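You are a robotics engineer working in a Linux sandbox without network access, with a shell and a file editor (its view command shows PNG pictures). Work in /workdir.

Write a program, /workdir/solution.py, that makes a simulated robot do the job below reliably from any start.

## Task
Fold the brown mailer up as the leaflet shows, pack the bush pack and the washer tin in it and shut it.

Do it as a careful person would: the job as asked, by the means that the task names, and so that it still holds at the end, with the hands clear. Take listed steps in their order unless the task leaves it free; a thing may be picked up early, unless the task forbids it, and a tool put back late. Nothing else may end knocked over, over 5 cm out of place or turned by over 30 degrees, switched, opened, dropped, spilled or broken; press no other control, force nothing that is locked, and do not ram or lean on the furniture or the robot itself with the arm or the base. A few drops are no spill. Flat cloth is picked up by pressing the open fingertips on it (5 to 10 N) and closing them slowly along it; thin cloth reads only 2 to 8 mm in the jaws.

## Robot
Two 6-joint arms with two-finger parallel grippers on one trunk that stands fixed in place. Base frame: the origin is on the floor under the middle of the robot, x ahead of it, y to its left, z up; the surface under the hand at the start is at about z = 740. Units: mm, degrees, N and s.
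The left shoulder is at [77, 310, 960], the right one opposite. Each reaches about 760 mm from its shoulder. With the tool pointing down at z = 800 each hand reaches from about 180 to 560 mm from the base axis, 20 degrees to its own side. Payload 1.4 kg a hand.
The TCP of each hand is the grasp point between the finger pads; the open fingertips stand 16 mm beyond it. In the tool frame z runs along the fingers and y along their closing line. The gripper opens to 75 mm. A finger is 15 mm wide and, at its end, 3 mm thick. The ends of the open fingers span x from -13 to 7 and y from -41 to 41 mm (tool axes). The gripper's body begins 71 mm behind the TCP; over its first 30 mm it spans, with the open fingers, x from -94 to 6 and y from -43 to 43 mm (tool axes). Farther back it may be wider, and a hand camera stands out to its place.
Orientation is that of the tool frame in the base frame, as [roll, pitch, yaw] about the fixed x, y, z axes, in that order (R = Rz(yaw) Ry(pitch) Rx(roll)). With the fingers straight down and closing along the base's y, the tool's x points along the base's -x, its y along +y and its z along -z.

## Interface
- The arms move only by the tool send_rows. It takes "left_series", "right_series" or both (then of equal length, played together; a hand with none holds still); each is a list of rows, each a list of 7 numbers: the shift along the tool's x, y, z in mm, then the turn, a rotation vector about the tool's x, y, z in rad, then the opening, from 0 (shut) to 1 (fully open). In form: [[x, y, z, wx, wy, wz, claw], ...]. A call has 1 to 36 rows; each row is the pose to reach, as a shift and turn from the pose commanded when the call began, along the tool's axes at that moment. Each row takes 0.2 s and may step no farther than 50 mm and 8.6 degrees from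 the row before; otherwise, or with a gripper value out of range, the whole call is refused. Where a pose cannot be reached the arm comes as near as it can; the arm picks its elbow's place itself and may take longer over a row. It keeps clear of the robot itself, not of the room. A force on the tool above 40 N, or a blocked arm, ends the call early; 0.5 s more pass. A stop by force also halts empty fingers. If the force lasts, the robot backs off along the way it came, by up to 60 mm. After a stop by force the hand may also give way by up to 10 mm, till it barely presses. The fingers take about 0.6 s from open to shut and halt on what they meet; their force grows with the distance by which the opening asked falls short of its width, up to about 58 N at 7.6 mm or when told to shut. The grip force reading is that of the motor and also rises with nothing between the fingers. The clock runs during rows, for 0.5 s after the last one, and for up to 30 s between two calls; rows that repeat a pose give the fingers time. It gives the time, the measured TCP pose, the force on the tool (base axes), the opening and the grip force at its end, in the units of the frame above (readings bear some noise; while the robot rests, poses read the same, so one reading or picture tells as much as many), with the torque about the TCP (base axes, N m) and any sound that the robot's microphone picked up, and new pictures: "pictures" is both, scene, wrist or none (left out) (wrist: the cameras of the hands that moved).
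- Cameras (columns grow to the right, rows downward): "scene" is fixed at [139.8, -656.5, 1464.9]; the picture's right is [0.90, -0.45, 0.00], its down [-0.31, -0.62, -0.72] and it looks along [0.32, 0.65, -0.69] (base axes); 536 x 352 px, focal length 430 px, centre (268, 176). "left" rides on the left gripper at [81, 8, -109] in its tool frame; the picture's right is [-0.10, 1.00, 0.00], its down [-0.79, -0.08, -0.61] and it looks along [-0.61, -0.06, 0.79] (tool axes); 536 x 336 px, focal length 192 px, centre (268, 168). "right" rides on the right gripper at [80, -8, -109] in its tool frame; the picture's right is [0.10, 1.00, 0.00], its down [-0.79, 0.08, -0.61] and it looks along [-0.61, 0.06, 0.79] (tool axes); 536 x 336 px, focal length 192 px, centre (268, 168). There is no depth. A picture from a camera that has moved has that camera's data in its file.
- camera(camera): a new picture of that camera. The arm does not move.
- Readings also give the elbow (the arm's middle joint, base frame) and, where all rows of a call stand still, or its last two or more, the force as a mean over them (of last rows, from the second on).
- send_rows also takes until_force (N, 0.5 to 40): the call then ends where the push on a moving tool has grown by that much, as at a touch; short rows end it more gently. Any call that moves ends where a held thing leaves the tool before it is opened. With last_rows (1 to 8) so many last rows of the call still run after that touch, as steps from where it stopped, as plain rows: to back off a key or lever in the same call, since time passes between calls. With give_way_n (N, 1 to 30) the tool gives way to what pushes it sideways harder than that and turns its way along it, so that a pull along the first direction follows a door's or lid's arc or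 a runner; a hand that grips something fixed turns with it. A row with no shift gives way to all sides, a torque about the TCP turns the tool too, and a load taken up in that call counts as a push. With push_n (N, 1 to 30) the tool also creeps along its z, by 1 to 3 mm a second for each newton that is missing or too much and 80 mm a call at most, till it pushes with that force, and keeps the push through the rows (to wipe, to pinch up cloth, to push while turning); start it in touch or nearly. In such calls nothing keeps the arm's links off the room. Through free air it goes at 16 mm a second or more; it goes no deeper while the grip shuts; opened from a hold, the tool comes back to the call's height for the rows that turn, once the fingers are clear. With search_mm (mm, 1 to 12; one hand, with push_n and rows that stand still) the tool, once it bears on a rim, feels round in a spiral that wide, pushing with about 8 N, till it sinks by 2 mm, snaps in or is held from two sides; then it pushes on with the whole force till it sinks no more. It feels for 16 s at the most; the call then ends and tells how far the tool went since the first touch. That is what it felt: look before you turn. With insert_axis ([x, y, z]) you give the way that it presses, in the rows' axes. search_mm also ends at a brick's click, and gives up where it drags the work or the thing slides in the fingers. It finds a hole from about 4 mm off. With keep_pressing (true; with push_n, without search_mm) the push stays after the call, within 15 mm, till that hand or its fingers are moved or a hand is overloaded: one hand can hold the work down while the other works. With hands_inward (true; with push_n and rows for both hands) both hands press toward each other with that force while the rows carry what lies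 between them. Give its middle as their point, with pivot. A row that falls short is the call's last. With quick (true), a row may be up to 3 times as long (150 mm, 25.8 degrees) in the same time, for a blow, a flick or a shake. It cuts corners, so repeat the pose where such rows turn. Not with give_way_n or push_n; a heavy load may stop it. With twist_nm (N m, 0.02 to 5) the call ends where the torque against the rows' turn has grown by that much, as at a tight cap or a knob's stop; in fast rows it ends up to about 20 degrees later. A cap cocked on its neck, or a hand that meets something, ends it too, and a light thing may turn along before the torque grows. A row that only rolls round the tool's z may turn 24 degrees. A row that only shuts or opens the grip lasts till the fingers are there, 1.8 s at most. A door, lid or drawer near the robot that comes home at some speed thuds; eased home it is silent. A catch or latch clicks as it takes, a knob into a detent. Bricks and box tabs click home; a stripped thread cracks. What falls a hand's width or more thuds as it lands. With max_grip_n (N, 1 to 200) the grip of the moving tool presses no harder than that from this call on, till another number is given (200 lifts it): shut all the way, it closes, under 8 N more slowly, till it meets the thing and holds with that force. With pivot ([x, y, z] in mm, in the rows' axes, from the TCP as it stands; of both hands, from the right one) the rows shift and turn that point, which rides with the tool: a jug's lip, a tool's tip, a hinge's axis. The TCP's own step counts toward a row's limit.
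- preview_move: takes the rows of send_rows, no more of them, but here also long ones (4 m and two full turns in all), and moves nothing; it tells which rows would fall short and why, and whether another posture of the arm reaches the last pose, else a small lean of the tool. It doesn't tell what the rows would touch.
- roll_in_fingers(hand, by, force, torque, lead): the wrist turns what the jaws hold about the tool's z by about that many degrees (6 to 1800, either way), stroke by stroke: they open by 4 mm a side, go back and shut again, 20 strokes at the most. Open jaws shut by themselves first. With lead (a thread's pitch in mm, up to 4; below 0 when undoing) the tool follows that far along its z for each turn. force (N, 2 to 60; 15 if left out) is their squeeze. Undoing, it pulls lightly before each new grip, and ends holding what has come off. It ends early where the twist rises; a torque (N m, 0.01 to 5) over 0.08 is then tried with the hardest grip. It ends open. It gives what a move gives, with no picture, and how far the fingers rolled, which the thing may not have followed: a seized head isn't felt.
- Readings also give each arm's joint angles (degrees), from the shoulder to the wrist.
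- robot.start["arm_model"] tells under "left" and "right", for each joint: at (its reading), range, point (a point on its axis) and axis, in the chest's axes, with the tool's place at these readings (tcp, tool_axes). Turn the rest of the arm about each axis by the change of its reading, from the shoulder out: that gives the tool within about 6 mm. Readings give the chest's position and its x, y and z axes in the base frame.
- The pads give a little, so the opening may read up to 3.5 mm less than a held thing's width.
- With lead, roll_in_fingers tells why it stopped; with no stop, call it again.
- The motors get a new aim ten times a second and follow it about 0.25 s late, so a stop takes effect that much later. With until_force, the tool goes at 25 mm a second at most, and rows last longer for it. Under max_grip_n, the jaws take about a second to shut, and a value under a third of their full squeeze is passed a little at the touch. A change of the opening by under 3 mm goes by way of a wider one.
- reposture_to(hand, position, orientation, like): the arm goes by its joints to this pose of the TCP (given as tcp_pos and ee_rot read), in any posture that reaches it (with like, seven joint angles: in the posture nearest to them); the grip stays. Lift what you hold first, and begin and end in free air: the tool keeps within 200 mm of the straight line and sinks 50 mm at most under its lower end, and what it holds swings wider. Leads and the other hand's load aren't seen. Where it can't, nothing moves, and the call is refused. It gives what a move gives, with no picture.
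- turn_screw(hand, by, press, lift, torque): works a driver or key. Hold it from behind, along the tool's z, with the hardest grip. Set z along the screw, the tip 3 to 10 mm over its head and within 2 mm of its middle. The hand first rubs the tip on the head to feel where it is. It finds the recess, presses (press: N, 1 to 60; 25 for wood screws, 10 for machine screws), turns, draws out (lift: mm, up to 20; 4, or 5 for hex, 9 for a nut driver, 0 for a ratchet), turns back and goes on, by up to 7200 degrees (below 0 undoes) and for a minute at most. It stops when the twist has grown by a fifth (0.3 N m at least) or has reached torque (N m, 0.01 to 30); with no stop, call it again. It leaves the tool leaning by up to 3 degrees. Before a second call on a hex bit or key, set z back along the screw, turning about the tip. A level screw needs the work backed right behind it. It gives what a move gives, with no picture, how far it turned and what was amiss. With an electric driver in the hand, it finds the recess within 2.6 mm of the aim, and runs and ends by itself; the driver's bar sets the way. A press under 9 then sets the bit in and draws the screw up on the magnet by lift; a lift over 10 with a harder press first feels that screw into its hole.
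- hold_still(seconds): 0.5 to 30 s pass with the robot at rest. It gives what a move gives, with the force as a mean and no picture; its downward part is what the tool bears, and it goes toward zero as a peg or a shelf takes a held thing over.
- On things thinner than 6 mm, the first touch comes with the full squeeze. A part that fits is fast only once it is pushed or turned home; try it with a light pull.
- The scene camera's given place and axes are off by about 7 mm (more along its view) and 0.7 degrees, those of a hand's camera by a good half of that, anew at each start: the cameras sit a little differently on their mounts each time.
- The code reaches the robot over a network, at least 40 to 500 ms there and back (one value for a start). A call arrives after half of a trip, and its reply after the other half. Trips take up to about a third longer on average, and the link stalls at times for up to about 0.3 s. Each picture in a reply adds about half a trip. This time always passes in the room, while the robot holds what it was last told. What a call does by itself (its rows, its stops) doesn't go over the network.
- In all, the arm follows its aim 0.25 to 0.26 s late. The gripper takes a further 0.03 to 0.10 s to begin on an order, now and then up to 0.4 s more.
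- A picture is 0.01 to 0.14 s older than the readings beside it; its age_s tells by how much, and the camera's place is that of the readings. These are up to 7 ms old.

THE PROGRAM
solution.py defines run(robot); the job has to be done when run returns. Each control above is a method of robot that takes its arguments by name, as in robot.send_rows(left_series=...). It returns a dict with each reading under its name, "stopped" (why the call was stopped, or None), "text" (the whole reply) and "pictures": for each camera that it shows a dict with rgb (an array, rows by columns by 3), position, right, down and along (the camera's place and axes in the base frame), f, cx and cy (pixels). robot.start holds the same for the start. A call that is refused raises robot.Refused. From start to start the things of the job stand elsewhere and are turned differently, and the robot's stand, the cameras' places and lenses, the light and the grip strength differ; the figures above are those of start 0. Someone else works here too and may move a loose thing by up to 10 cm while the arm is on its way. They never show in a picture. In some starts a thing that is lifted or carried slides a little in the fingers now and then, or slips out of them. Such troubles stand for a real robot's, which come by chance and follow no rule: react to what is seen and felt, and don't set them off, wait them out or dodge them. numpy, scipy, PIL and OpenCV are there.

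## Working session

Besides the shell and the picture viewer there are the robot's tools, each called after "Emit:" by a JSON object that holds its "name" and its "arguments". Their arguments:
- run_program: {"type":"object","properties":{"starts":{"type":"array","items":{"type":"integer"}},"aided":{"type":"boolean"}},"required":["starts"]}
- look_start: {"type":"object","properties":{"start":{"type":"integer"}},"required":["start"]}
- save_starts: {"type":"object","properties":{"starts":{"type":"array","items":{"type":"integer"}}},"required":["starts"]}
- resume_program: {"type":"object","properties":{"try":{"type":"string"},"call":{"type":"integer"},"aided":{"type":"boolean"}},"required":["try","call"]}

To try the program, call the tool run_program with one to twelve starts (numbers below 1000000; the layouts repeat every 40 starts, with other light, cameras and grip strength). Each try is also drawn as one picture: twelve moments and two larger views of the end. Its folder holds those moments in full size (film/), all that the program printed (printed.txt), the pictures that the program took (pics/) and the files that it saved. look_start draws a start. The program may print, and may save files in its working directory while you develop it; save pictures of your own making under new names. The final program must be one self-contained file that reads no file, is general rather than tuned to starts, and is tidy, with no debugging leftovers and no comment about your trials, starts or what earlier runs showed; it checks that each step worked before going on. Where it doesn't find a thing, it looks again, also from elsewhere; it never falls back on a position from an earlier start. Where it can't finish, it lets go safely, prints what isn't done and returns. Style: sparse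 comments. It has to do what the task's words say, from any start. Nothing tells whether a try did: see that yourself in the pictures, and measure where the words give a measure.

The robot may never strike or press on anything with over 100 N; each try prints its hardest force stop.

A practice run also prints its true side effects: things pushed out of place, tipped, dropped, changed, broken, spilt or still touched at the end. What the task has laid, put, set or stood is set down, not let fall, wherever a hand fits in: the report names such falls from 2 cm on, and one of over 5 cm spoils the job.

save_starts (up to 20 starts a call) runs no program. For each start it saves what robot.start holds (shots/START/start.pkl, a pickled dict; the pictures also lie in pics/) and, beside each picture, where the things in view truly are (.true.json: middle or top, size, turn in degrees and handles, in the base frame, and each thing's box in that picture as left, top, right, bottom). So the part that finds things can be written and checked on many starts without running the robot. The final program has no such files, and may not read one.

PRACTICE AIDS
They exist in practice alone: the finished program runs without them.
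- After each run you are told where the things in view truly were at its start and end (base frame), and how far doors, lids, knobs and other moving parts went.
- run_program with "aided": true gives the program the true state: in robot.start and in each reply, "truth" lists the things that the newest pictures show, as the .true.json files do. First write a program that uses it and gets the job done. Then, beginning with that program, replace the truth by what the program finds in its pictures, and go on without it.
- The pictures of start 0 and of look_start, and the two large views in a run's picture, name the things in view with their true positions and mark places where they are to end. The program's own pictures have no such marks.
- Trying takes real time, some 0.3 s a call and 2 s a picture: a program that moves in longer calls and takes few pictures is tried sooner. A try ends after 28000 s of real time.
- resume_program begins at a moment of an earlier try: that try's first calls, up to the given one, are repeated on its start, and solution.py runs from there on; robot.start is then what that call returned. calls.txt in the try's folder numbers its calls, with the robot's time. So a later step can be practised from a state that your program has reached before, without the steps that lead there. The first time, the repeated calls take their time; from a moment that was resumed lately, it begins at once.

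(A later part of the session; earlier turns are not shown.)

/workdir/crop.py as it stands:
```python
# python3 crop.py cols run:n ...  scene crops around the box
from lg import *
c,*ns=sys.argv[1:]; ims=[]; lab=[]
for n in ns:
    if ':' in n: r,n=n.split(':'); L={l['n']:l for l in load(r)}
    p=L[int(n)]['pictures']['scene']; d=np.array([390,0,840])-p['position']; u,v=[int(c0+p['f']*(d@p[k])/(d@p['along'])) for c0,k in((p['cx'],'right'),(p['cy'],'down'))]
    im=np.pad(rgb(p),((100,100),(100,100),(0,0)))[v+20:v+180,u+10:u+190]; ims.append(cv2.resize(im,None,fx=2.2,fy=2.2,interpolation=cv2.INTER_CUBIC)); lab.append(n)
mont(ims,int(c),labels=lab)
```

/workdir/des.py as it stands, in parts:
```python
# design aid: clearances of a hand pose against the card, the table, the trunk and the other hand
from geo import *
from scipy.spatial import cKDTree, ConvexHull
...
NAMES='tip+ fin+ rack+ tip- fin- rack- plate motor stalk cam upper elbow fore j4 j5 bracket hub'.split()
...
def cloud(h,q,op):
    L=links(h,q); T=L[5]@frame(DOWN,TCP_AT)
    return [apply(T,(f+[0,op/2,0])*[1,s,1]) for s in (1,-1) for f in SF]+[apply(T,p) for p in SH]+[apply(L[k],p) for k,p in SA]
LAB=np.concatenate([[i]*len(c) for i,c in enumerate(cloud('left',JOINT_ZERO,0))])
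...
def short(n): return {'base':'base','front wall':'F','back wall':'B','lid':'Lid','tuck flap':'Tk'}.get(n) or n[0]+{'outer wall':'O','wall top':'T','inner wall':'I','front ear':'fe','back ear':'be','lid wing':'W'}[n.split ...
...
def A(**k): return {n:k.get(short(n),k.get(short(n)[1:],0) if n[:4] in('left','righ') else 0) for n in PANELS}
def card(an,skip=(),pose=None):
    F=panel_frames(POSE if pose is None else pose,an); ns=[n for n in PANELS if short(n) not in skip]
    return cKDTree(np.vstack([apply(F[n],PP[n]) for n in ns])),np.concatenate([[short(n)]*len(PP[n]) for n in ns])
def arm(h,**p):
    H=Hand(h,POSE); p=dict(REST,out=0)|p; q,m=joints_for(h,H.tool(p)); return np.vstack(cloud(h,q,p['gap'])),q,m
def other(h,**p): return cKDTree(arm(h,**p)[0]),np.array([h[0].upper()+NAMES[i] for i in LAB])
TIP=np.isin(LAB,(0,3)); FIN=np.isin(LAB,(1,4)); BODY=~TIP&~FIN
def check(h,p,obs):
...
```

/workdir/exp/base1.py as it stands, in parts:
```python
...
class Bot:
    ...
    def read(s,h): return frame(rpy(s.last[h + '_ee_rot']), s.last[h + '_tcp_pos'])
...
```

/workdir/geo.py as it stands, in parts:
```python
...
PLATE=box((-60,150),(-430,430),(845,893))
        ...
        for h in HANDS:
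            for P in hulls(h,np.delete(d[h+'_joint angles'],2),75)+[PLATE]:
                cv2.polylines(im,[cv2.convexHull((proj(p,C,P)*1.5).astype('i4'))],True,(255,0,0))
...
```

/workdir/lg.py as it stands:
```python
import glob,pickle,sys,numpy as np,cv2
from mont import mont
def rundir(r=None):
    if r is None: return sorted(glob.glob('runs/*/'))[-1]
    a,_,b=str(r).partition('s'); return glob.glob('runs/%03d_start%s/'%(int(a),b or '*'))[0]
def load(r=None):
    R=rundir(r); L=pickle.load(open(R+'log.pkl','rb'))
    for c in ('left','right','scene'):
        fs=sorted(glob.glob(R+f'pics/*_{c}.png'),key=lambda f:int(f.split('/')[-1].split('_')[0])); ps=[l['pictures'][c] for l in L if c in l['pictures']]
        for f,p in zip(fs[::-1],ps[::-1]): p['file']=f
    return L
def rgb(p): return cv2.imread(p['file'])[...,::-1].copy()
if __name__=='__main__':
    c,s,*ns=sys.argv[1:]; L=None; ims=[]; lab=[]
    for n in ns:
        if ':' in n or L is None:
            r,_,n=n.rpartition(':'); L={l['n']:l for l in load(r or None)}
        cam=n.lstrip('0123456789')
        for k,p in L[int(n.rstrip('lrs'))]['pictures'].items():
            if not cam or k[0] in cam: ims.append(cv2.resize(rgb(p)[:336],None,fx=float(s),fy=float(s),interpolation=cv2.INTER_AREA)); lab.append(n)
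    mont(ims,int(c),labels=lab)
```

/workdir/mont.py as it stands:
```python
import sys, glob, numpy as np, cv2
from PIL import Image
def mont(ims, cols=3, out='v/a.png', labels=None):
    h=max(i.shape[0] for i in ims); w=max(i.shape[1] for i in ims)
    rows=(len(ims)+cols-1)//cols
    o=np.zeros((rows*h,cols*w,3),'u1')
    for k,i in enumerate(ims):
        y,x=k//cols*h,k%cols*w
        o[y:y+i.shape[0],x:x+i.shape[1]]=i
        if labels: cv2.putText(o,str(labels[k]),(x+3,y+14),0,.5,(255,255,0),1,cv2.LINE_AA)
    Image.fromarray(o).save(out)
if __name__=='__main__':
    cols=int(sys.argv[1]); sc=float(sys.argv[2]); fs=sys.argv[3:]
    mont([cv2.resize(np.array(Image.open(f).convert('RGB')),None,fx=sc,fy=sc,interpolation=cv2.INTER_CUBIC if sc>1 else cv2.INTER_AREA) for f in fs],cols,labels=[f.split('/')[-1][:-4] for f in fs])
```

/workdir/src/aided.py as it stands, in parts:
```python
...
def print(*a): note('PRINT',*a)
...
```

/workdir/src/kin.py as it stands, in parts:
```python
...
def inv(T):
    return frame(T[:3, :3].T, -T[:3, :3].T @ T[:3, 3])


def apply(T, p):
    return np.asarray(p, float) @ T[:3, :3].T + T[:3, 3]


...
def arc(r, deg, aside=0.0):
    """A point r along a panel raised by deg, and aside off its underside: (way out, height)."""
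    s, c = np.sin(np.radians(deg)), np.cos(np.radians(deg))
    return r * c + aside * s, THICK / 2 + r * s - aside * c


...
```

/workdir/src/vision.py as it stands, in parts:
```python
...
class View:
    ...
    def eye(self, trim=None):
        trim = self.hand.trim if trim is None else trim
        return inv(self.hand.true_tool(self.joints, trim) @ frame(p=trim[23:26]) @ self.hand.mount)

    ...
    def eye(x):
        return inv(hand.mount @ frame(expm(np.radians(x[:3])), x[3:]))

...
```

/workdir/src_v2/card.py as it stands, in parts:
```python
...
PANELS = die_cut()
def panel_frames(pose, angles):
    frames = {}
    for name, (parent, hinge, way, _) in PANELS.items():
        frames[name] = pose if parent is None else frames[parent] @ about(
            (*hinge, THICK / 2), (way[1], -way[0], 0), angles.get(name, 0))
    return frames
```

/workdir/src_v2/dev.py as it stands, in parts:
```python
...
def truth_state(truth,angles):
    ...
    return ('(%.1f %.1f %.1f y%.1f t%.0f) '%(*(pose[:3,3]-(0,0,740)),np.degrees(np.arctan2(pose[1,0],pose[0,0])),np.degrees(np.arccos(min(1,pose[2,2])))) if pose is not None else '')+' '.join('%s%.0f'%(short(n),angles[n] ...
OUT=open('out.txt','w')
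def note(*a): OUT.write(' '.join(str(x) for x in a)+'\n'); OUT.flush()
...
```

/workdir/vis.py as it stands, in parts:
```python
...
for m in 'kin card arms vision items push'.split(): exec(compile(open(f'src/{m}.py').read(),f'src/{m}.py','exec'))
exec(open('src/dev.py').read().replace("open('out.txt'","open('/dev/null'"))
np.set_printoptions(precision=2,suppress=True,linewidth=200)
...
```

View /workdir/v/a.png

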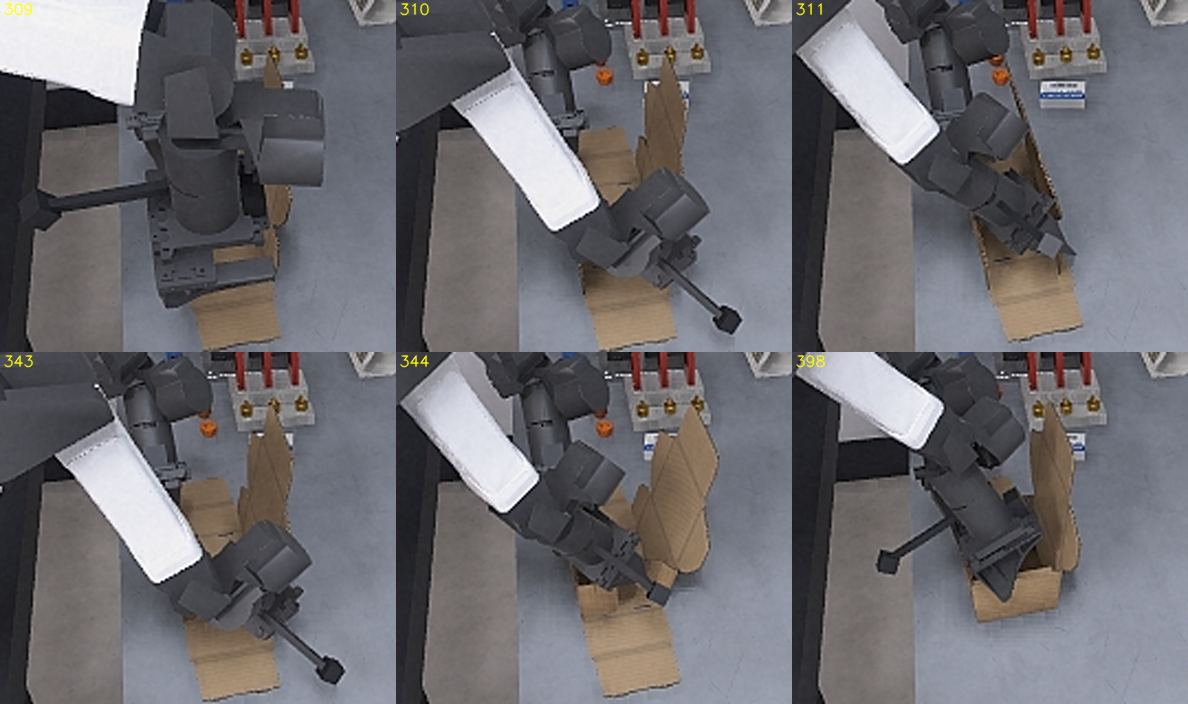

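```bash
cd /workdir && sed -n 40,80p des.py; cat > t2.py <<'E'
from des import *
import des
def tipof(deg,aside,r,z,B=82):
    al,inw=arc(r,deg,aside); p=apply(panel_frames(np.eye(4),A(B=B))['back wall'],(84.8+al,54+z,inw)); return dict(x=p[0],y=p[1],z=z)
hold=other('left',x=31,y=-54,z=38,out=42,spin=90,gap=0)
def clear(p,obs,ear):
    P,q,m=arm('right',**p); d=P[:,2]-740-3; w=np.full(len(P),'table',object)
    t=np.linalg.norm(np.maximum(0,np.maximum(PLATE.min(0)-P,P-PLATE.max(0))),axis=1)+100*(LAB==10)-15; w[t<d]='trunk'; d=np.minimum(d,t)
    for T,l in obs:
        e,i=T.query(P,distance_upper_bound=40); k=e<d; w[k]=l[i[k]]; d=np.minimum(d,e)
    e=ear[0].query(P,distance_upper_bound=40)[0]
    i=np.flatnonzero(~TIP)[d[~TIP].argmin()]
    return round(d[i]),NAMES[LAB[i]]+'/'+w[i],round(m),round(min(40,e[~TIP].min())),round(min(40,e[TIP].min()))
for deg,aside in ((0,16),(30,9),(60,9),(90,9),(120,9),(150,9)):
    obs=[card(A(B=B,F=90),('rbe','base','rO','rT','rI')) for B in ((78,86) if deg<100 else (82,))]+[hold]
    ear=card(A(B=82,rbe=deg),[short(n) for n in PANELS if short(n)!='rbe'])
    res=[]
    for z,out,front,spin in product((18,),(30,40,50,60),(-10,0,10,20,30),(0,30,60,90,120)):
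        c=clear(dict(tipof(deg,aside,38,z),out=out,front=front,spin=spin,gap=0),obs,ear); res.append((min(c[0],3*c[2],3*c[3]+3),(z,out,front,spin),c))
    print(deg); [print('  ',r) for r in sorted(res,reverse=True)[:6]]
E
python3 t2.py
```

```text
    o=[]
    for M in (TIP,FIN,BODY):
        i=np.flatnonzero(M)[d[M].argmin()]; o.append((int(round(d[i])),NAMES[LAB[i]]+'/'+w[i]))
    return int(m),o,q.round()
def best(h,path,outs=range(-30,71,10),fronts=range(-30,61,10),spins=range(-90,121,30),n=5,fw=2.5):
    res=[]
    for o,f,s in itertools.product(outs,fronts,spins):
        sc=(99,)
        for p,obs in path:
            p=dict(out=o,front=f,spin=s)|p
            if joints_for(h,Hand(h,POSE).tool(dict(REST)|p))[1]<2: sc=(-1,); break
            m,c,q=check(h,p,obs); sc=min(sc,(min(m*4,c[1][0]*fw,c[2][0]),m,c[1:]))
            if sc[0]<4: break
        res.append((sc,(o,f,s)))
    for r in sorted(res,reverse=True)[:n]: print(r[1],r[0])
def score(h,p,obs,fw=2.5):
    if joints_for(h,Hand(h,POSE).tool(REST|p))[1]<1: return -1
    m,c,q=check(h,p,obs); return min(m*4,c[1][0]*fw,c[2][0])
def plan(h,path,outs=range(30,81,7),fronts=range(-14,64,7),spins=range(-120,136,15),fw=2.5,cap=25,jump=1):
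    G=list(itertools.product(outs,fronts,spins)); sh=(len(outs),len(fronts),len(spins))
    S=[np.array([score(h,dict(out=o,front=f,spin=s)|p,obs,fw) for o,f,s in G]).reshape(sh) for p,obs in path]
    print('best each',[(int(s.max()),G[s.argmax()]) for s in S])
    M=np.min(S,0); print('const',M.max(),G[M.argmax()])
    V=[S[0]]
    for s in S[1:]: V.append(np.minimum(s,ndimage.maximum_filter(V[-1],2*jump+1,mode='nearest')))
    i=np.unravel_index((V[-1]+.01*S[-1]).argmax(),sh); o=[i]
    for v,s in zip(V[-2::-1],S[-2::-1]):
        k=np.zeros(sh); k[i]=1; k=ndimage.maximum_filter(k,2*jump+1)+k*.001; i=np.unravel_index(((v+.01*s+5)*k).argmax(),sh); o.append(i)
    for (p,obs),i in zip(path,o[::-1]):
        l=dict(out=outs[i[0]],front=fronts[i[1]],spin=spins[i[2]]); print(list(l.values()),*check(h,l|p,obs))
    return STraceback (most recent call last):
  File "/workdir/t2.py", line 19, in <module>
    c=clear(dict(tipof(deg,aside,38,z),out=out,front=front,spin=spin,gap=0),obs,ear); res.append((min(c[0],3*c[2],3*c[3]+3),(z,out,front,spin),c))
                 ~~~~~^^^^^^^^^^^^^^^^
  File "/workdir/t2.py", line 4, in tipof
    al,inw=arc(r,deg,aside); p=apply(panel_frames(np.eye(4),A(B=B))['back wall'],(84.8+al,54+z,inw)); return dict(x=p[0],y=p[1],z=z)
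           ~~~^^^^^^^^^^^^^
  File "/workdir/src/kin.py", line 65, in arc
    return r * c + aside * s, THICK / 2 + r * s - aside * c
                              ^^^^^
NameError: name 'THICK' is not defined
```

```bash
cd /workdir && sed -i 's/^import des$/import des,geo; geo.THICK=2.8; arc.__globals__["THICK"]=2.8/' t2.py && python3 t2.py
```

```text
0
   (28, (18, 50, 0, 0), (28, 'plate/rW', 33, 9, 7))
   (25, (18, 50, -10, 0), (25, 'plate/table', 23, 13, 9))
   (24, (18, 50, -10, 30), (24, 'plate/rW', 24, 14, 9))
   (22, (18, 60, 0, 30), (22, 'fin-/table', 28, 14, 7))
   (21, (18, 50, 20, 0), (27, 'fin-/table', 44, 6, 1))
   (21, (18, 50, 10, 0), (28, 'fin-/table', 40, 6, 3))
30
   (28, (18, 50, 10, 0), (28, 'fin-/table', 40, 12, 2))
   (28, (18, 50, 0, 0), (28, 'plate/rW', 38, 14, 3))
   (27, (18, 50, 20, 0), (27, 'fin-/table', 44, 12, 1))
   (25, (18, 50, -10, 0), (25, 'plate/rW', 28, 16, 4))
   (25, (18, 40, 30, 0), (25, 'plate/rW', 37, 8, 1))
   (24, (18, 50, 30, 0), (24, 'fin-/table', 36, 11, 1))
60
   (27, (18, 50, 20, 0), (27, 'fin-/table', 42, 18, 4))
   (26, (18, 50, 10, 120), (26, 'fin+/table', 28, 8, 2))
   (24, (18, 50, 30, 0), (24, 'fin-/table', 32, 18, 3))
   (24, (18, 50, 20, 120), (24, 'fin+/rfe', 27, 10, 0))
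   (23, (18, 50, 10, 0), (23, 'plate/rW', 41, 20, 4))
   (23, (18, 40, 20, 120), (23, 'fin+/rfe', 31, 7, 1))
90
   (26, (18, 50, 10, 120), (26, 'fin+/table', 32, 14, 5))
   (24, (18, 50, 30, 0), (24, 'fin-/table', 30, 25, 5))
   (21, (18, 40, 10, 120), (21, 'plate/rW', 31, 10, 4))
   (19, (18, 60, 0, 0), (19, 'plate/rW', 29, 32, 8))
   (18, (18, 60, 10, 0), (18, 'plate/table', 32, 30, 7))
   (18, (18, 40, 20, 90), (18, 'plate/rfe', 35, 7, 3))
120
   (23, (18, 30, 10, 120), (23, 'plate/rW', 35, 14, 4))
   (20, (18, 40, 10, 120), (20, 'plate/rfe', 35, 17, 5))
   (19, (18, 40, 10, 90), (19, 'plate/rW', 46, 8, 4))
   (17, (18, 50, 10, 120), (17, 'plate/rfe', 36, 21, 6))
   (15, (18, 60, 20, 0), (15, 'plate/rW', 40, 27, 6))
   (15, (18, 50, 30, 30), (15, 'cam/table', 31, 22, 6))
150
   (15, (18, 30, 20, 90), (15, 'plate/rfe', 47, 14, 5))
   (12, (18, 40, 20, 90), (12, 'plate/rfe', 41, 16, 5))
   (12, (18, 40, 10, 120), (12, 'plate/rW', 37, 19, 6))
   (11, (18, 50, 20, 90), (11, 'cam/table', 36, 19, 5))
   (10, (18, 50, 10, 120), (10, 'plate/rW', 39, 20, 5))
   (10, (18, 30, 10, 120), (10, 'j5/Tk', 37, 17, 6))
```

```bash
cd /workdir && sed -i 's/^from geo import \*$/from geo import *\narc.__globals__["THICK"]=2.8/' des.py && cat > t2.py <<'E'
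from des import *
for out,front in ((42,0),(42,6),(50,0),(52,0),(30,0)):
  print(out,front,check('left',dict(x=31,y=-54,z=38,out=out,front=front,spin=90,gap=0),[card(A(B=84,F=90),('F',))]))
E
python3 t2.py; python3 lg.py 3 0.75 54:307 309l 309r 393l 393r 398r; python3 - <<'E'
import sys; sys.path.insert(0,'/workdir')
from lg import *
for l in load(54):
    if l['n'] in (303,304,307,308,309,321,322,326,327,355,356,357,391,392,393,394,395,396,397,398,399):
        print(l['n'],{t['name'][13:]:t['now'] for t in l.get('truth') or [] if t['name'][13:] in('back wall','front wall','lid')})
E
```

```text
42 0 (44, [(28, 'tip+/lfe'), (18, 'fin-/lfe'), (28, 'rack+/lfe')], array([ 36.,  24., 130.,  -2.,  57., -46.]))
42 6 (39, [(28, 'tip+/lfe'), (16, 'fin+/lfe'), (28, 'rack+/lfe')], array([ 38.,  21., 136., -11.,  63., -41.]))
50 0 (39, [(26, 'tip+/lfe'), (10, 'fin+/lfe'), (19, 'rack-/lfe')], array([ 33.,  24., 135., -13.,  50., -45.]))
52 0 (38, [(26, 'tip+/lfe'), (8, 'fin+/lfe'), (17, 'rack-/lfe')], array([ 32.,  25., 137., -16.,  48., -45.]))
30 0 (48, [(32, 'tip+/lfe'), (27, 'fin-/lfe'), (39, 'rack+/lfe')], array([ 41.,  26., 121.,  13.,  68., -45.]))
303 {}
304 {}
307 {'front wall': 80.3, 'lid': 1.3, 'back wall': 81.4}
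308 {'front wall': 80.3, 'lid': 1.3, 'back wall': 81.4}
309 {'front wall': 89.9, 'back wall': 78.2, 'lid': 0.6}
321 {}
322 {}
326 {'front wall': 80.5, 'lid': 0.2, 'back wall': 79.3}
327 {'front wall': 90.1, 'back wall': 76.6, 'lid': 0.1}
355 {'front wall': 80.5, 'lid': -0.0, 'back wall': 68.4}
356 {'front wall': 80.5, 'lid': -0.0, 'back wall': 68.4}
357 {'front wall': 89.8, 'back wall': 68.4, 'lid': -0.1}
391 {'front wall': 80.7, 'lid': 1.3, 'back wall': 81.9}
392 {'front wall': 80.7, 'lid': 1.3, 'back wall': 81.9}
393 {'front wall': 90.2, 'back wall': 78.7, 'lid': 0.7}
394 {'front wall': 90.2, 'back wall': 78.7, 'lid': 0.7}
395 {'front wall': 90.1, 'back wall': 78.7, 'lid': 0.7}
396 {'front wall': 89.7, 'back wall': 79.0, 'lid': 0.6}
397 {'front wall': 89.7, 'back wall': 79.7, 'lid': 0.6}
398 {'front wall': 89.7, 'back wall': 80.5, 'lid': 0.6}
399 {'front wall': 89.9, 'back wall': 80.0, 'lid': 0.6}
```

View /workdir/v/a.png

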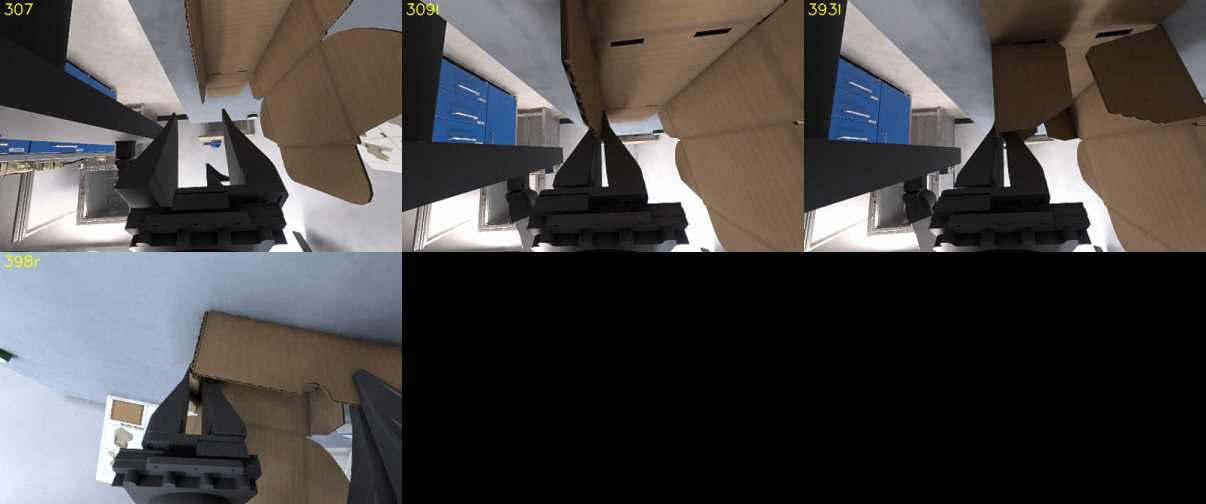

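```bash
cd /workdir && cat > t2.py <<'E'
from des import *
from lg import load
exec(open('src/dev.py').read().replace("open('out.txt'","open('/dev/null'"))
L={l['n']:l for l in load(54)}
for n in (309,393,357):
  l=L[n]; h='left' if n!=357 else 'right'; P,an=truth_state(l['truth'],A(B=78,F=90))
  q=np.delete(l[h+'_joint angles'],2); C=cloud(h,q,2)
  print(n,q,[(NAMES[i],apply(inv(P),c).min(0).round().tolist(),apply(inv(P),c).max(0).round().tolist()) for i,c in enumerate(C) if NAMES[i] in('j5','bracket','tip+')])
  T,lab=card(an,('F',),P); d,i=T.query(np.vstack(C)); print(d[BODY].min(),NAMES[LAB[BODY][d[BODY].argmin()]],lab[i[BODY][d[BODY].argmin()]])
  print(apply(panel_frames(np.eye(4),an)['left lid wing'],[(-132,166,2),(-132,197,2)]))
E
python3 t2.py; grep -n "ARM" geo.py | cut -c1-600; python3 crop.py 3 54:393 394 357 375 399 412
```

```text
309 [ 32.5  23.5 129.7  -4.4  54.  -42.6] [('tip+', [-55.0, -59.0, 44.0], [-24.0, -51.0, 92.0]), ('j5', [-138.0, -54.0, 199.0], [-51.0, 35.0, 287.0]), ('bracket', [-182.0, -114.0, 232.0], [-69.0, 7.0, 305.0])]
34.09836171680418 rack+ lfe
[[-132.    75.8  111.2]
 [-132.    81.9  141.7]]
393 [ 33.   21.7 133.1  -7.4  55.5 -39.2] [('tip+', [-55.0, -60.0, 44.0], [-24.0, -52.0, 92.0]), ('j5', [-136.0, -56.0, 201.0], [-49.0, 33.0, 288.0]), ('bracket', [-184.0, -114.0, 233.0], [-68.0, 7.0, 304.0])]
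33.91042170891225 rack+ lfe
[[-132.    74.8  111.4]
 [-132.    80.5  141.9]]
357 [ 31.8  25.8 124.2   5.2  52.5 -54.2] [('tip+', [22.0, -65.0, 42.0], [52.0, -58.0, 89.0]), ('j5', [49.0, -46.0, 195.0], [133.0, 41.0, 280.0]), ('bracket', [63.0, -105.0, 229.0], [168.0, 11.0, 307.0])]
33.78785625227199 rack+ rfe
[[-132.    94.7  105.7]
 [-132.   106.2  134.5]]
17:ARM=[(1,cyl((80,0,960),(80,0,1224),34)),(2,cyl((80,-45,1224),(80,45,1224),40)),(2,cyl((110,0,1284),(325,0,1284),30)),(2,cyl((325,-35,1284),(325,35,1284),33)),
22:    return o+[apply(L[k],p) for k,p in ARM]
```

View /workdir/v/a.png

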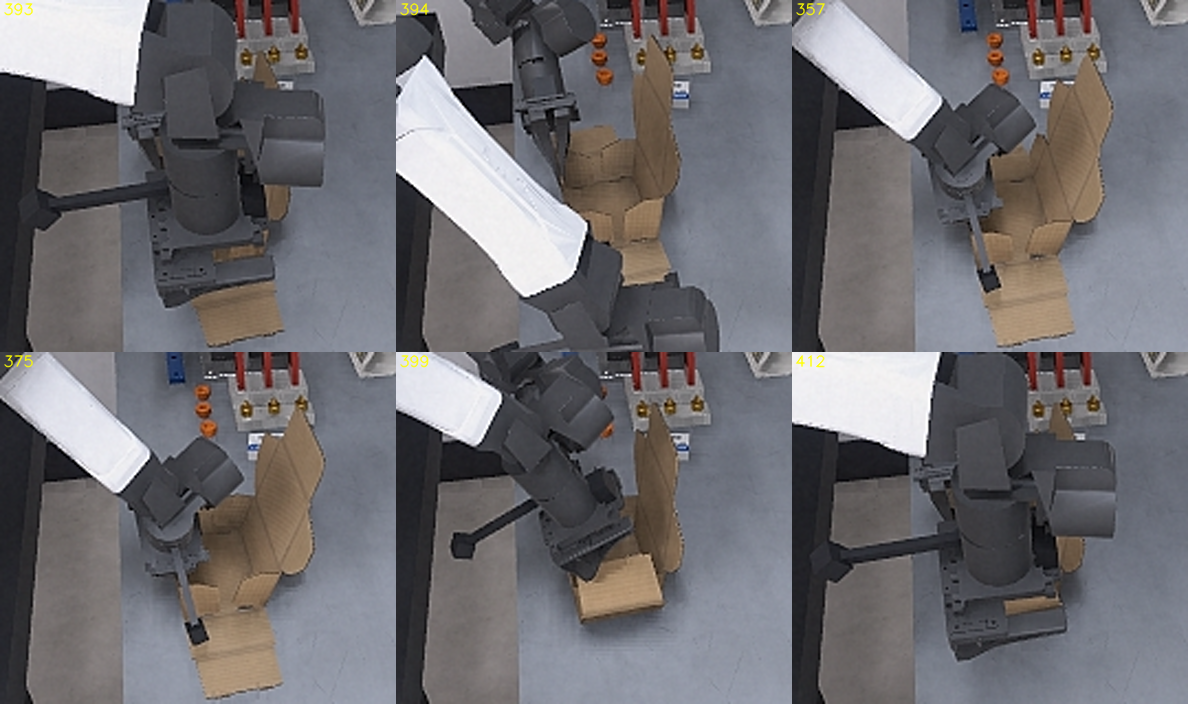

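```bash
cd /workdir && ls && wc -l src/*.py && cat mk.py && cat o.sh
```

```text
b.sh
cal.py
cal2.py
cal3.py
chk.py
crop.py
des.py
dry.py
dry.txt
ed.py
exp
fing.py
geo.py
gl.py
gl2.py
it.py
last.sh
lay.py
lg.py
log.pkl
mk.py
mont.py
o.sh
out.txt
pics
q.py
runs
sh.sh
shots
sim.py
snaps.pkl
solution.py
src
src_aided_ok
src_v2
start0
t.py
t2.py
t3.py
v
vis.py
   52 src/aided.py
  183 src/arms.py
   45 src/card.py
   43 src/dev.py
  305 src/fold.py
   62 src/items.py
  112 src/kin.py
  214 src/move.py
  106 src/push.py
  259 src/vision.py
  124 src/watch.py
 1505 total
# python3 mk.py [run:call] step step ...   (+step: log the truth after each move)
import sys,pickle,base64,subprocess
from lg import rundir
a=sys.argv[1:]; snap=b''
if a[0][0].isdigit():
    r,c=a.pop(0).split(':'); R=rundir(r); snap=pickle.load(open(R+'snaps.pkl','rb'))[int(c)]; print(R)
src=''.join(open(f'src/{m}.py').read() for m in 'kin card arms vision items push watch move fold dev aided'.split())+f'\nSNAP={base64.b64encode(snap)!r}\nSTEPS={a!r}\n'
open('solution.py','w').write(src); exec(compile(src,'solution.py','exec'),{})
# sh o.sh [grep -v pattern] [lines] [run]
n=${3:-$(ls runs | tail -1 | cut -d_ -f1)}
for d in runs/${n}*/; do echo "#### $d"; cut -c1-190 ${d}out.txt | grep -v -E "${1:-^$}" | head -${2:-40}; done
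```

```bash
cd /workdir && cat src/fold.py
```

```text
NUDGES = (0, 2, -2, 3.5, -3.5)
ABOVE = dict(x=10, y=-25, z=140, out=10, spin=90)
BESIDE_LID = dict(x=170, y=62, z=230, out=45, spin=90, tilt=-3, gap=50)


class Folder(Mover):
    """The handwork on the card. A crease springs back about half way, so each is bent well past square."""

    def pinch_lift(self, hand, x, y, top, grip, out=0):
        """One finger stands at (x, y) behind the hinge, the other levers the panel up by its edge."""
        way = np.sign(y)

        def tilted(deg, width, slide=0.0, **more):
            return dict(x=x, y=y + way * slide, out=out, front=way * deg, spin=90, off=way * width / 2, **more)

        self.approach(hand, **tilted(-2, OPEN, z=50, bear=0.68))
        self.bear_down(hand, 25)
        hand.to(gap=0).dwell(4)
        self.play(max_grip_n=grip)
        for deg in sweep(-2, top, 3):
            step = tilted(deg, 72 - 2 * (deg / 45) ** 2, 1.5, bear=1)
            if hand.reaches(**step):
                top = abs(hand.to(**step).at['front'])
        self.linger(6)
        hand.to(**tilted(top, 70, 1.5, z=4, gap=OPEN, press=0)).to(**tilted(top, 70, 4, z=11))
        hand.to(**tilted(top - 7, 70, 4, z=43))
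        self.play(max_grip_n=200)
        self.rest(hand.to(z=120, front=10 + 10 * way))

    def swing_lid(self, hand, top, seconds):
        def behind(deg, clear=0, x=56, load=0):
            r, aside, out, front = (np.interp(deg, (60, 100, 115, 130), v) for v in (
                (195, 190, 120, 56), (22, 9, 8, 4), (50, 50, 40, 28), (20, 8, 0, 0)))
            way, z = arc(r, deg, aside + clear)
            fy, up = arc(0, deg, -load / r)
            return dict(x=x, y=54 + way, z=z, out=out, front=front, spin=0, gap=0, fy=fy, press=THICK / 2 - up)

        start = max(12, self.angle('back wall'))
        self.approach(hand, **behind(start, -10, 170))
        hand.to(**behind(start, 12, 100)).to(**behind(start, 12))
        for deg in sweep(start, top, 5):
            hand.to(**behind(deg, load=220))
        self.linger(seconds)
        for deg in sweep(top, 0.5 * top, 7):
            hand.to(**behind(deg, 6))
        self.rest(hand.to(x=170))

    def raise_back(self, hand, other):
        front = np.interp(self.state[0], (250, 310), (6, 22))
        self.hold(other, x=65, y=-15, out=45, front=front, spin=100, gap=15)
        self.swing_lid(hand, 83 + front, 3)
        self.release(other)

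    def crease_back(self, hand, other, top):
        self.hold(other, x=190, y=0, out=30, spin=90)
        self.swing_lid(hand, top, 9)
        self.release(other)

    def crease_front(self, hand, other, top):
        def behind(deg, r, load=0, **more):
            way, z = arc(r, deg, 3)
            fy, up = arc(0, deg, load / r)
            return dict(x=-30, y=-54 - way, z=max(z, 5), out=25, front=16, spin=90, gap=0, fy=fy,
                        press=up - THICK / 2) | more

        self.hold(other, x=190, y=0, out=30, spin=90)
        self.approach(hand, **behind(0, 78, z=120, front=0))
        hand.to(**behind(0, 78, z=40, front=10)).to(**behind(0, 78, front=12)).to(step=8, **behind(0, 58))
        for deg in sweep(0, top, 10):
            hand.to(**behind(deg, np.interp(deg, (0, 40, 90), (58, 48, 52)), min(220, 5 * deg)))
        self.linger(9)
        for deg in sweep(top, 100, 15):
            hand.to(**behind(deg, 54))
        self.rest(hand.to(z=130, front=0))
        self.release(other)

    def pinch_front(self, hand):
        self.approach(hand, x=70, y=-60, z=130, out=42, spin=90, gap=45)
        hand.to(x=31, y=-54, z=85).to(step=15, z=38).to(gap=0).dwell(2)
        self.play()

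    def leave_front(self, hand):
        self.rest(hand.to(gap=40).dwell(1).to(z=90, x=hand.at['x'] + 30).to(z=140, x=130))

    def draw_to_bench(self, hand):
        self.pinch_front(hand)
        self.leave_front(hand.carry(self.bench).dwell(2))

    def fold_ear(self, hand, way, top=170):
        wall = 55.4 + 32 * np.cos(np.radians(self.angle('back wall'))) * (way > 0)

        def behind(deg, aside, **more):
            along, inward = arc(37, deg, aside)
            lean = dict(z=24, out=50, front=0, spin=90) if way < 0 else dict(
                z=32, out=np.interp(deg, (20, 140), (50, 31)), front=np.interp(deg, (120, 165), (21, 26)), spin=128)
            return dict(x=84.8 + along, y=way * (wall - inward), gap=0, **lean) | more

        self.approach(hand, **behind(0, 28 + 4 * way, x=220, z=110))
        hand.to(x=175, z=45).to(**behind(0, 28 + 4 * way))
        self.play()
        for deg in sweep(0, top, 14):
            hand.to(**behind(deg, 5))
        self.linger(8)
        for deg in sweep(top, 85, 20):
            hand.to(**behind(deg, 6))
        hand.to(x=170, z=80, y=0)

    def fold_ears(self, hand, other):
        self.pinch_front(other)
        for way, ear in ((1, hand.name + ' back ear'), (-1, hand.name + ' front ear')):
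            if self.angle(ear) < 70:
                self.fold_ear(hand, way)
                self.expect(ear, 90)
        self.rest(hand)
        self.leave_front(other)

    def square_back(self, hand, other, top):
        self.pinch_front(other)
        self.swing_lid(hand, top, 0.5)
        self.leave_front(other)

    def roll_side(self, hand, other):
        self.pinch_front(other)
        self.approach(hand, x=250, y=-12, z=90, out=50, front=25, gap=0)
        level = other.at
        other.to(x=level['x'] + 7, z=level['z'] + 8, out=level['out'] + 10, turn=3)
        self.play()
        hand.to(x=242, z=12).to(step=12, x=195).to(step=12, x=192, z=32, out=58)
        self.play()
        other.to(**level, turn=3)
        for deg in sweep(18, 90, 8):
            way, z = arc(105, deg, 4)
            gap = np.interp(deg, (50, 90), (0, 52))
            hand.to(x=88.2 + way, z=z, out=60, gap=gap, off=gap / 2)
        # The lower finger keeps the outer wall upright while the upper one rolls the inner wall over.
        for deg in sweep(0, 155, 10):
            way, z = arc(np.interp(deg, (0, 90), (47, 40)), 90 + deg, 2)
            x, z = np.interp(deg, (0, 90), (88, 81.3)) + way, 66 + z
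            across, down = 91 - x, max(0, z - 48)
            gap = np.hypot(across, down)
            hand.to(x=x, z=z, out=min(60, np.degrees(np.arctan2(down, across))), gap=gap, off=gap / 2)
        self.play()
        hand.to(x=84, z=self.arms.tip(hand)[2] - 1, off=0, gap=0).dwell(5)
        self.play(max_grip_n=48)
        hand.dwell(2).to(out=-9, turn=1.5)
        self.play(max_grip_n=10)
        hand.to(gap=40, out=0).dwell(1).to(z=95, y=-35, out=10)
        self.play(max_grip_n=200)
        hand.to(gap=0, x=84, y=-5, out=15).dwell(2).to(z=74).to(step=3, z=68).to(press=20).dwell(3)
        self.play()
        self.rest(hand.to(press=0).to(z=110, x=120))
        self.leave_front(other)

    def stow(self, hand, name):
        if self.grasp(hand, name)[1] != dict(front=STOW_LEAN, out=0):
            self.set_aside(hand, name, self.spot(hand, footprint(self.pose)))
        taken = [apply(inv(self.pose), (*place[:2], TABLE))[0] * hand.s for place in self.packed.values()]
        self.take(hand, name)
        hand.to(z=38).carry(self.pose @ frame(p=(230 * hand.s, -20, 0)))
        self.play(carrying=True)
        hand.at = dict(hand.at, x=230, y=-20)
        self.look(self.arms.other(hand))
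        hand.anchor = self.pose
        hand.to(x=165).to(x=140, z=88).to(x=-28 if taken and taken[0] > 0 else 28).to(y=2, z=80)
        hand.to(step=15, z=20).to(step=5, z=10)
        self.play(carrying=True)
        hand.to(gap=61).dwell(2).to(step=15, z=80).to(y=-30, z=110)
        self.play(max_grip_n=200)
        del self.loads[hand]
        self.rest(hand.to(x=200))

    def holds(self, hand, name):
        """Whether the item lies in the box."""
        if self.places[name] is None:
            self.approach(hand, **dict(ABOVE, x=150, y=-50))
            self.locate(name, hand.to(x=ABOVE['x']).to(**ABOVE))
            self.rest(hand.to(y=-50).to(x=150))
            self.search(name)
        if np.all(abs(apply(inv(self.pose), (*self.places[name][:2], TABLE))) < (70, 45, 1)):
            self.packed[name] = self.places[name]
        return name in self.packed

    def fold_wing(self, hand, other, top=160):
        def behind(deg, aside, **more):
            along, inward = arc(40, deg, aside)
            return dict(x=76.7 + along, y=61 - inward, z=125, gap=0, out=62, front=np.interp(deg, (0, 90), (0, 40)),
                        spin=-30) | more

        self.approach(other, **BESIDE_LID)
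        other.to(x=100, z=205).to(step=15, x=52, z=156).to(gap=0).dwell(2)
        self.play()
        self.approach(hand, **behind(0, 25, x=200))
        hand.to(**behind(0, 25))
        for deg in sweep(0, top, 12):
            hand.to(**behind(deg, 6))
        self.linger(8)
        for deg in sweep(top, 80, 20):
            hand.to(**behind(deg, 8))
        self.rest(hand.to(x=200, z=160))
        self.rest(other.to(gap=50).dwell(1).to(x=100, z=205).to(**BESIDE_LID))

    def fold_tuck(self, hand, other, top):
        def on_flap(deg, r=30, x=38):
            way, z = arc(r, 90 + deg)
            return dict(x=x, y=62 + way + max(0, deg) * 0.25, z=169 + z, out=60, tilt=deg)

        self.pinch_front(other)
        self.approach(hand, **BESIDE_LID)
        hand.to(x=110, z=210).to(step=15, **on_flap(-3)).to(gap=0).dwell(2)
        for deg in sweep(-3, top, 7):
            hand.to(**on_flap(deg))
        self.linger(8)
        for deg in sweep(top, 50, 7):
            hand.to(**on_flap(deg))
        self.rest(hand.to(gap=30).dwell(1).to(**on_flap(50, 70, 130)))
        self.leave_front(other)

    def shut(self, hand, other):
        """One finger curls the tuck flap in while the other brings the lid down; the other hand backs the box."""
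        hinge = 54 + arc(65, self.angle('back wall'))[0]
        lean = self.angle('back wall') + self.angle('lid') - 90

        def astride(lid, tuck, tilt, gap=42, aside=2, front=4.5, rear=2.5):
            along, down = way_of(90 + lid), way_of(90 + lid + tuck)
            r = 38 if gap > 42 else np.linalg.solve(np.c_[-down, -along], 39 * way_of(tilt))[0]
            y, z = vec(np.interp(lid, (10, 60), (hinge, 57)), 66.2) + 104.7 * along + r * down + aside * way_of(lid + tuck)
            force = front * way_of(lid + tuck) + rear * way_of(lid)
            return dict(x=0, y=y, z=z, gap=gap, off=gap / 2, out=24, tilt=tilt, spin=90, fy=-force[0], press=force[1],
                        bear=0.5)

        self.approach(other, x=170, y=95, z=80, out=56, front=-13, gap=0)
        other.to(x=110, z=25).to(x=15).to(y=hinge + 4)
        self.play()
        self.approach(hand, **astride(0, 50, 8, 62, 2, 0, 0) | dict(x=140, z=235))
        hand.to(x=0, z=225).to(step=15, **astride(lean, 50, 8, 62, 6, 0, 0))
        for lid, tuck in ((lean, 70), (lean + 6, 90), (12, 108)):
            hand.to(step=10, **astride(lid, tuck, 8, 62, rear=0))
        self.play()
        for lid, tilt in ((18, 8), (30, 12), (42, 18), (54, 26), (62, 30), (68, 34)):
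            hand.to(step=10, **astride(lid, 112, tilt))
            self.play()
        y, z = vec(hand.at['y'], hand.at['z']) + 42 * way_of(34)
        hand.at = dict(hand.at, y=y, z=z, off=-21, bear=-0.5)
        hand.to(gap=OPEN, off=-OPEN / 2, tilt=10, z=z - 6, y=y - 2, fy=0, press=4, bear=1, step=6, turn=4)
        self.play()
        hand.to(step=4, y=-18, z=66, press=10)
        self.linger(12)
        hand.to(step=4, z=80, press=0).to(z=150)
        self.play()
        self.rest(hand, other.to(y=85).to(x=120).to(x=180, z=100))


class Job(Folder):
    def fold(self, what, folds, slack, step, tries=3):
        """Repeats the step till the folds are seen within slack of their angles."""
        def attempt(k):
            self.keep_in_place()
            step(k)
            for fold, deg in folds.items():
                self.expect(fold, deg)

        self.achieve(what, lambda: np.all(self.inspect(*folds) + slack > list(folds.values())), attempt, tries)

    def keep_in_place(self):
        if self.angle('front wall') > 65:
            self.achieve('bring the box back', lambda: self.lies_at(self.bench, 16, 6),
                         lambda _: self.draw_to_bench(self.left if self.state[1] > 0 else self.right))
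        else:
            self.lay_out(20, 6)

    def raise_walls(self):
        left, right = self.hands
        self.fold('lift the back wall', {'back wall': 12}, 4,
                  lambda k: self.pinch_lift(right, 95, 43.7 + NUDGES[k], 48, 16), len(NUDGES))
        self.fold('raise the back wall', {'back wall': 48}, 15, lambda _: self.raise_back(right, left))
        self.fold('lift the front wall', {'front wall': 14}, 5,
                  lambda k: self.pinch_lift(right, 74, NUDGES[k] - 46.5, 42, 10, 5), len(NUDGES))
        self.fold('stand the back wall up', {'back wall': 84}, 9, lambda k: self.crease_back(right, left, 143 + 3 * k))
        self.fold('stand the front wall up', {'front wall': 86}, 12, lambda k: self.crease_front(right, left, 143 + 3 * k))

    def turn_ears_in(self):
        for hand, other in self.pairs:
            self.fold(f'fold the {hand.name} ears in', {f'{hand.name} back ear': 85, f'{hand.name} front ear': 90}, 25,
                      lambda _: self.fold_ears(hand, other))
        self.fold('square the back wall', {'back wall': 84}, 6, lambda k: self.square_back(*self.hands, 100 + 4 * k))

    def lock_sides(self):
        for hand, other in self.pairs:
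            locked = {f'{hand.name} outer wall': 90, f'{hand.name} wall top': 80, f'{hand.name} inner wall': 100}
            self.fold(f'lock the {hand.name} side wall', locked, 25, lambda _: self.roll_side(hand, other))

    def pack(self):
        for hand, name in zip((self.right, self.left), ITEMS):
            self.achieve(f'pack the {name}', lambda: self.holds(hand, name), lambda _: self.stow(hand, name), 5)

    def prepare_lid(self):
        for hand, other in self.pairs:
            self.fold(f'fold the {hand.name} lid wing', {f'{hand.name} lid wing': 91}, 10,
                      lambda _: self.fold_wing(hand, other))
        self.fold('fold the tuck flap', {'tuck flap': 48}, 12, lambda k: self.fold_tuck(self.right, self.left, 76 + 4 * k))

    def shut_lid(self):
        self.fold('shut the lid', {'lid': 93, 'tuck flap': 86}, 8, lambda _: self.shut(self.right, self.left))
```

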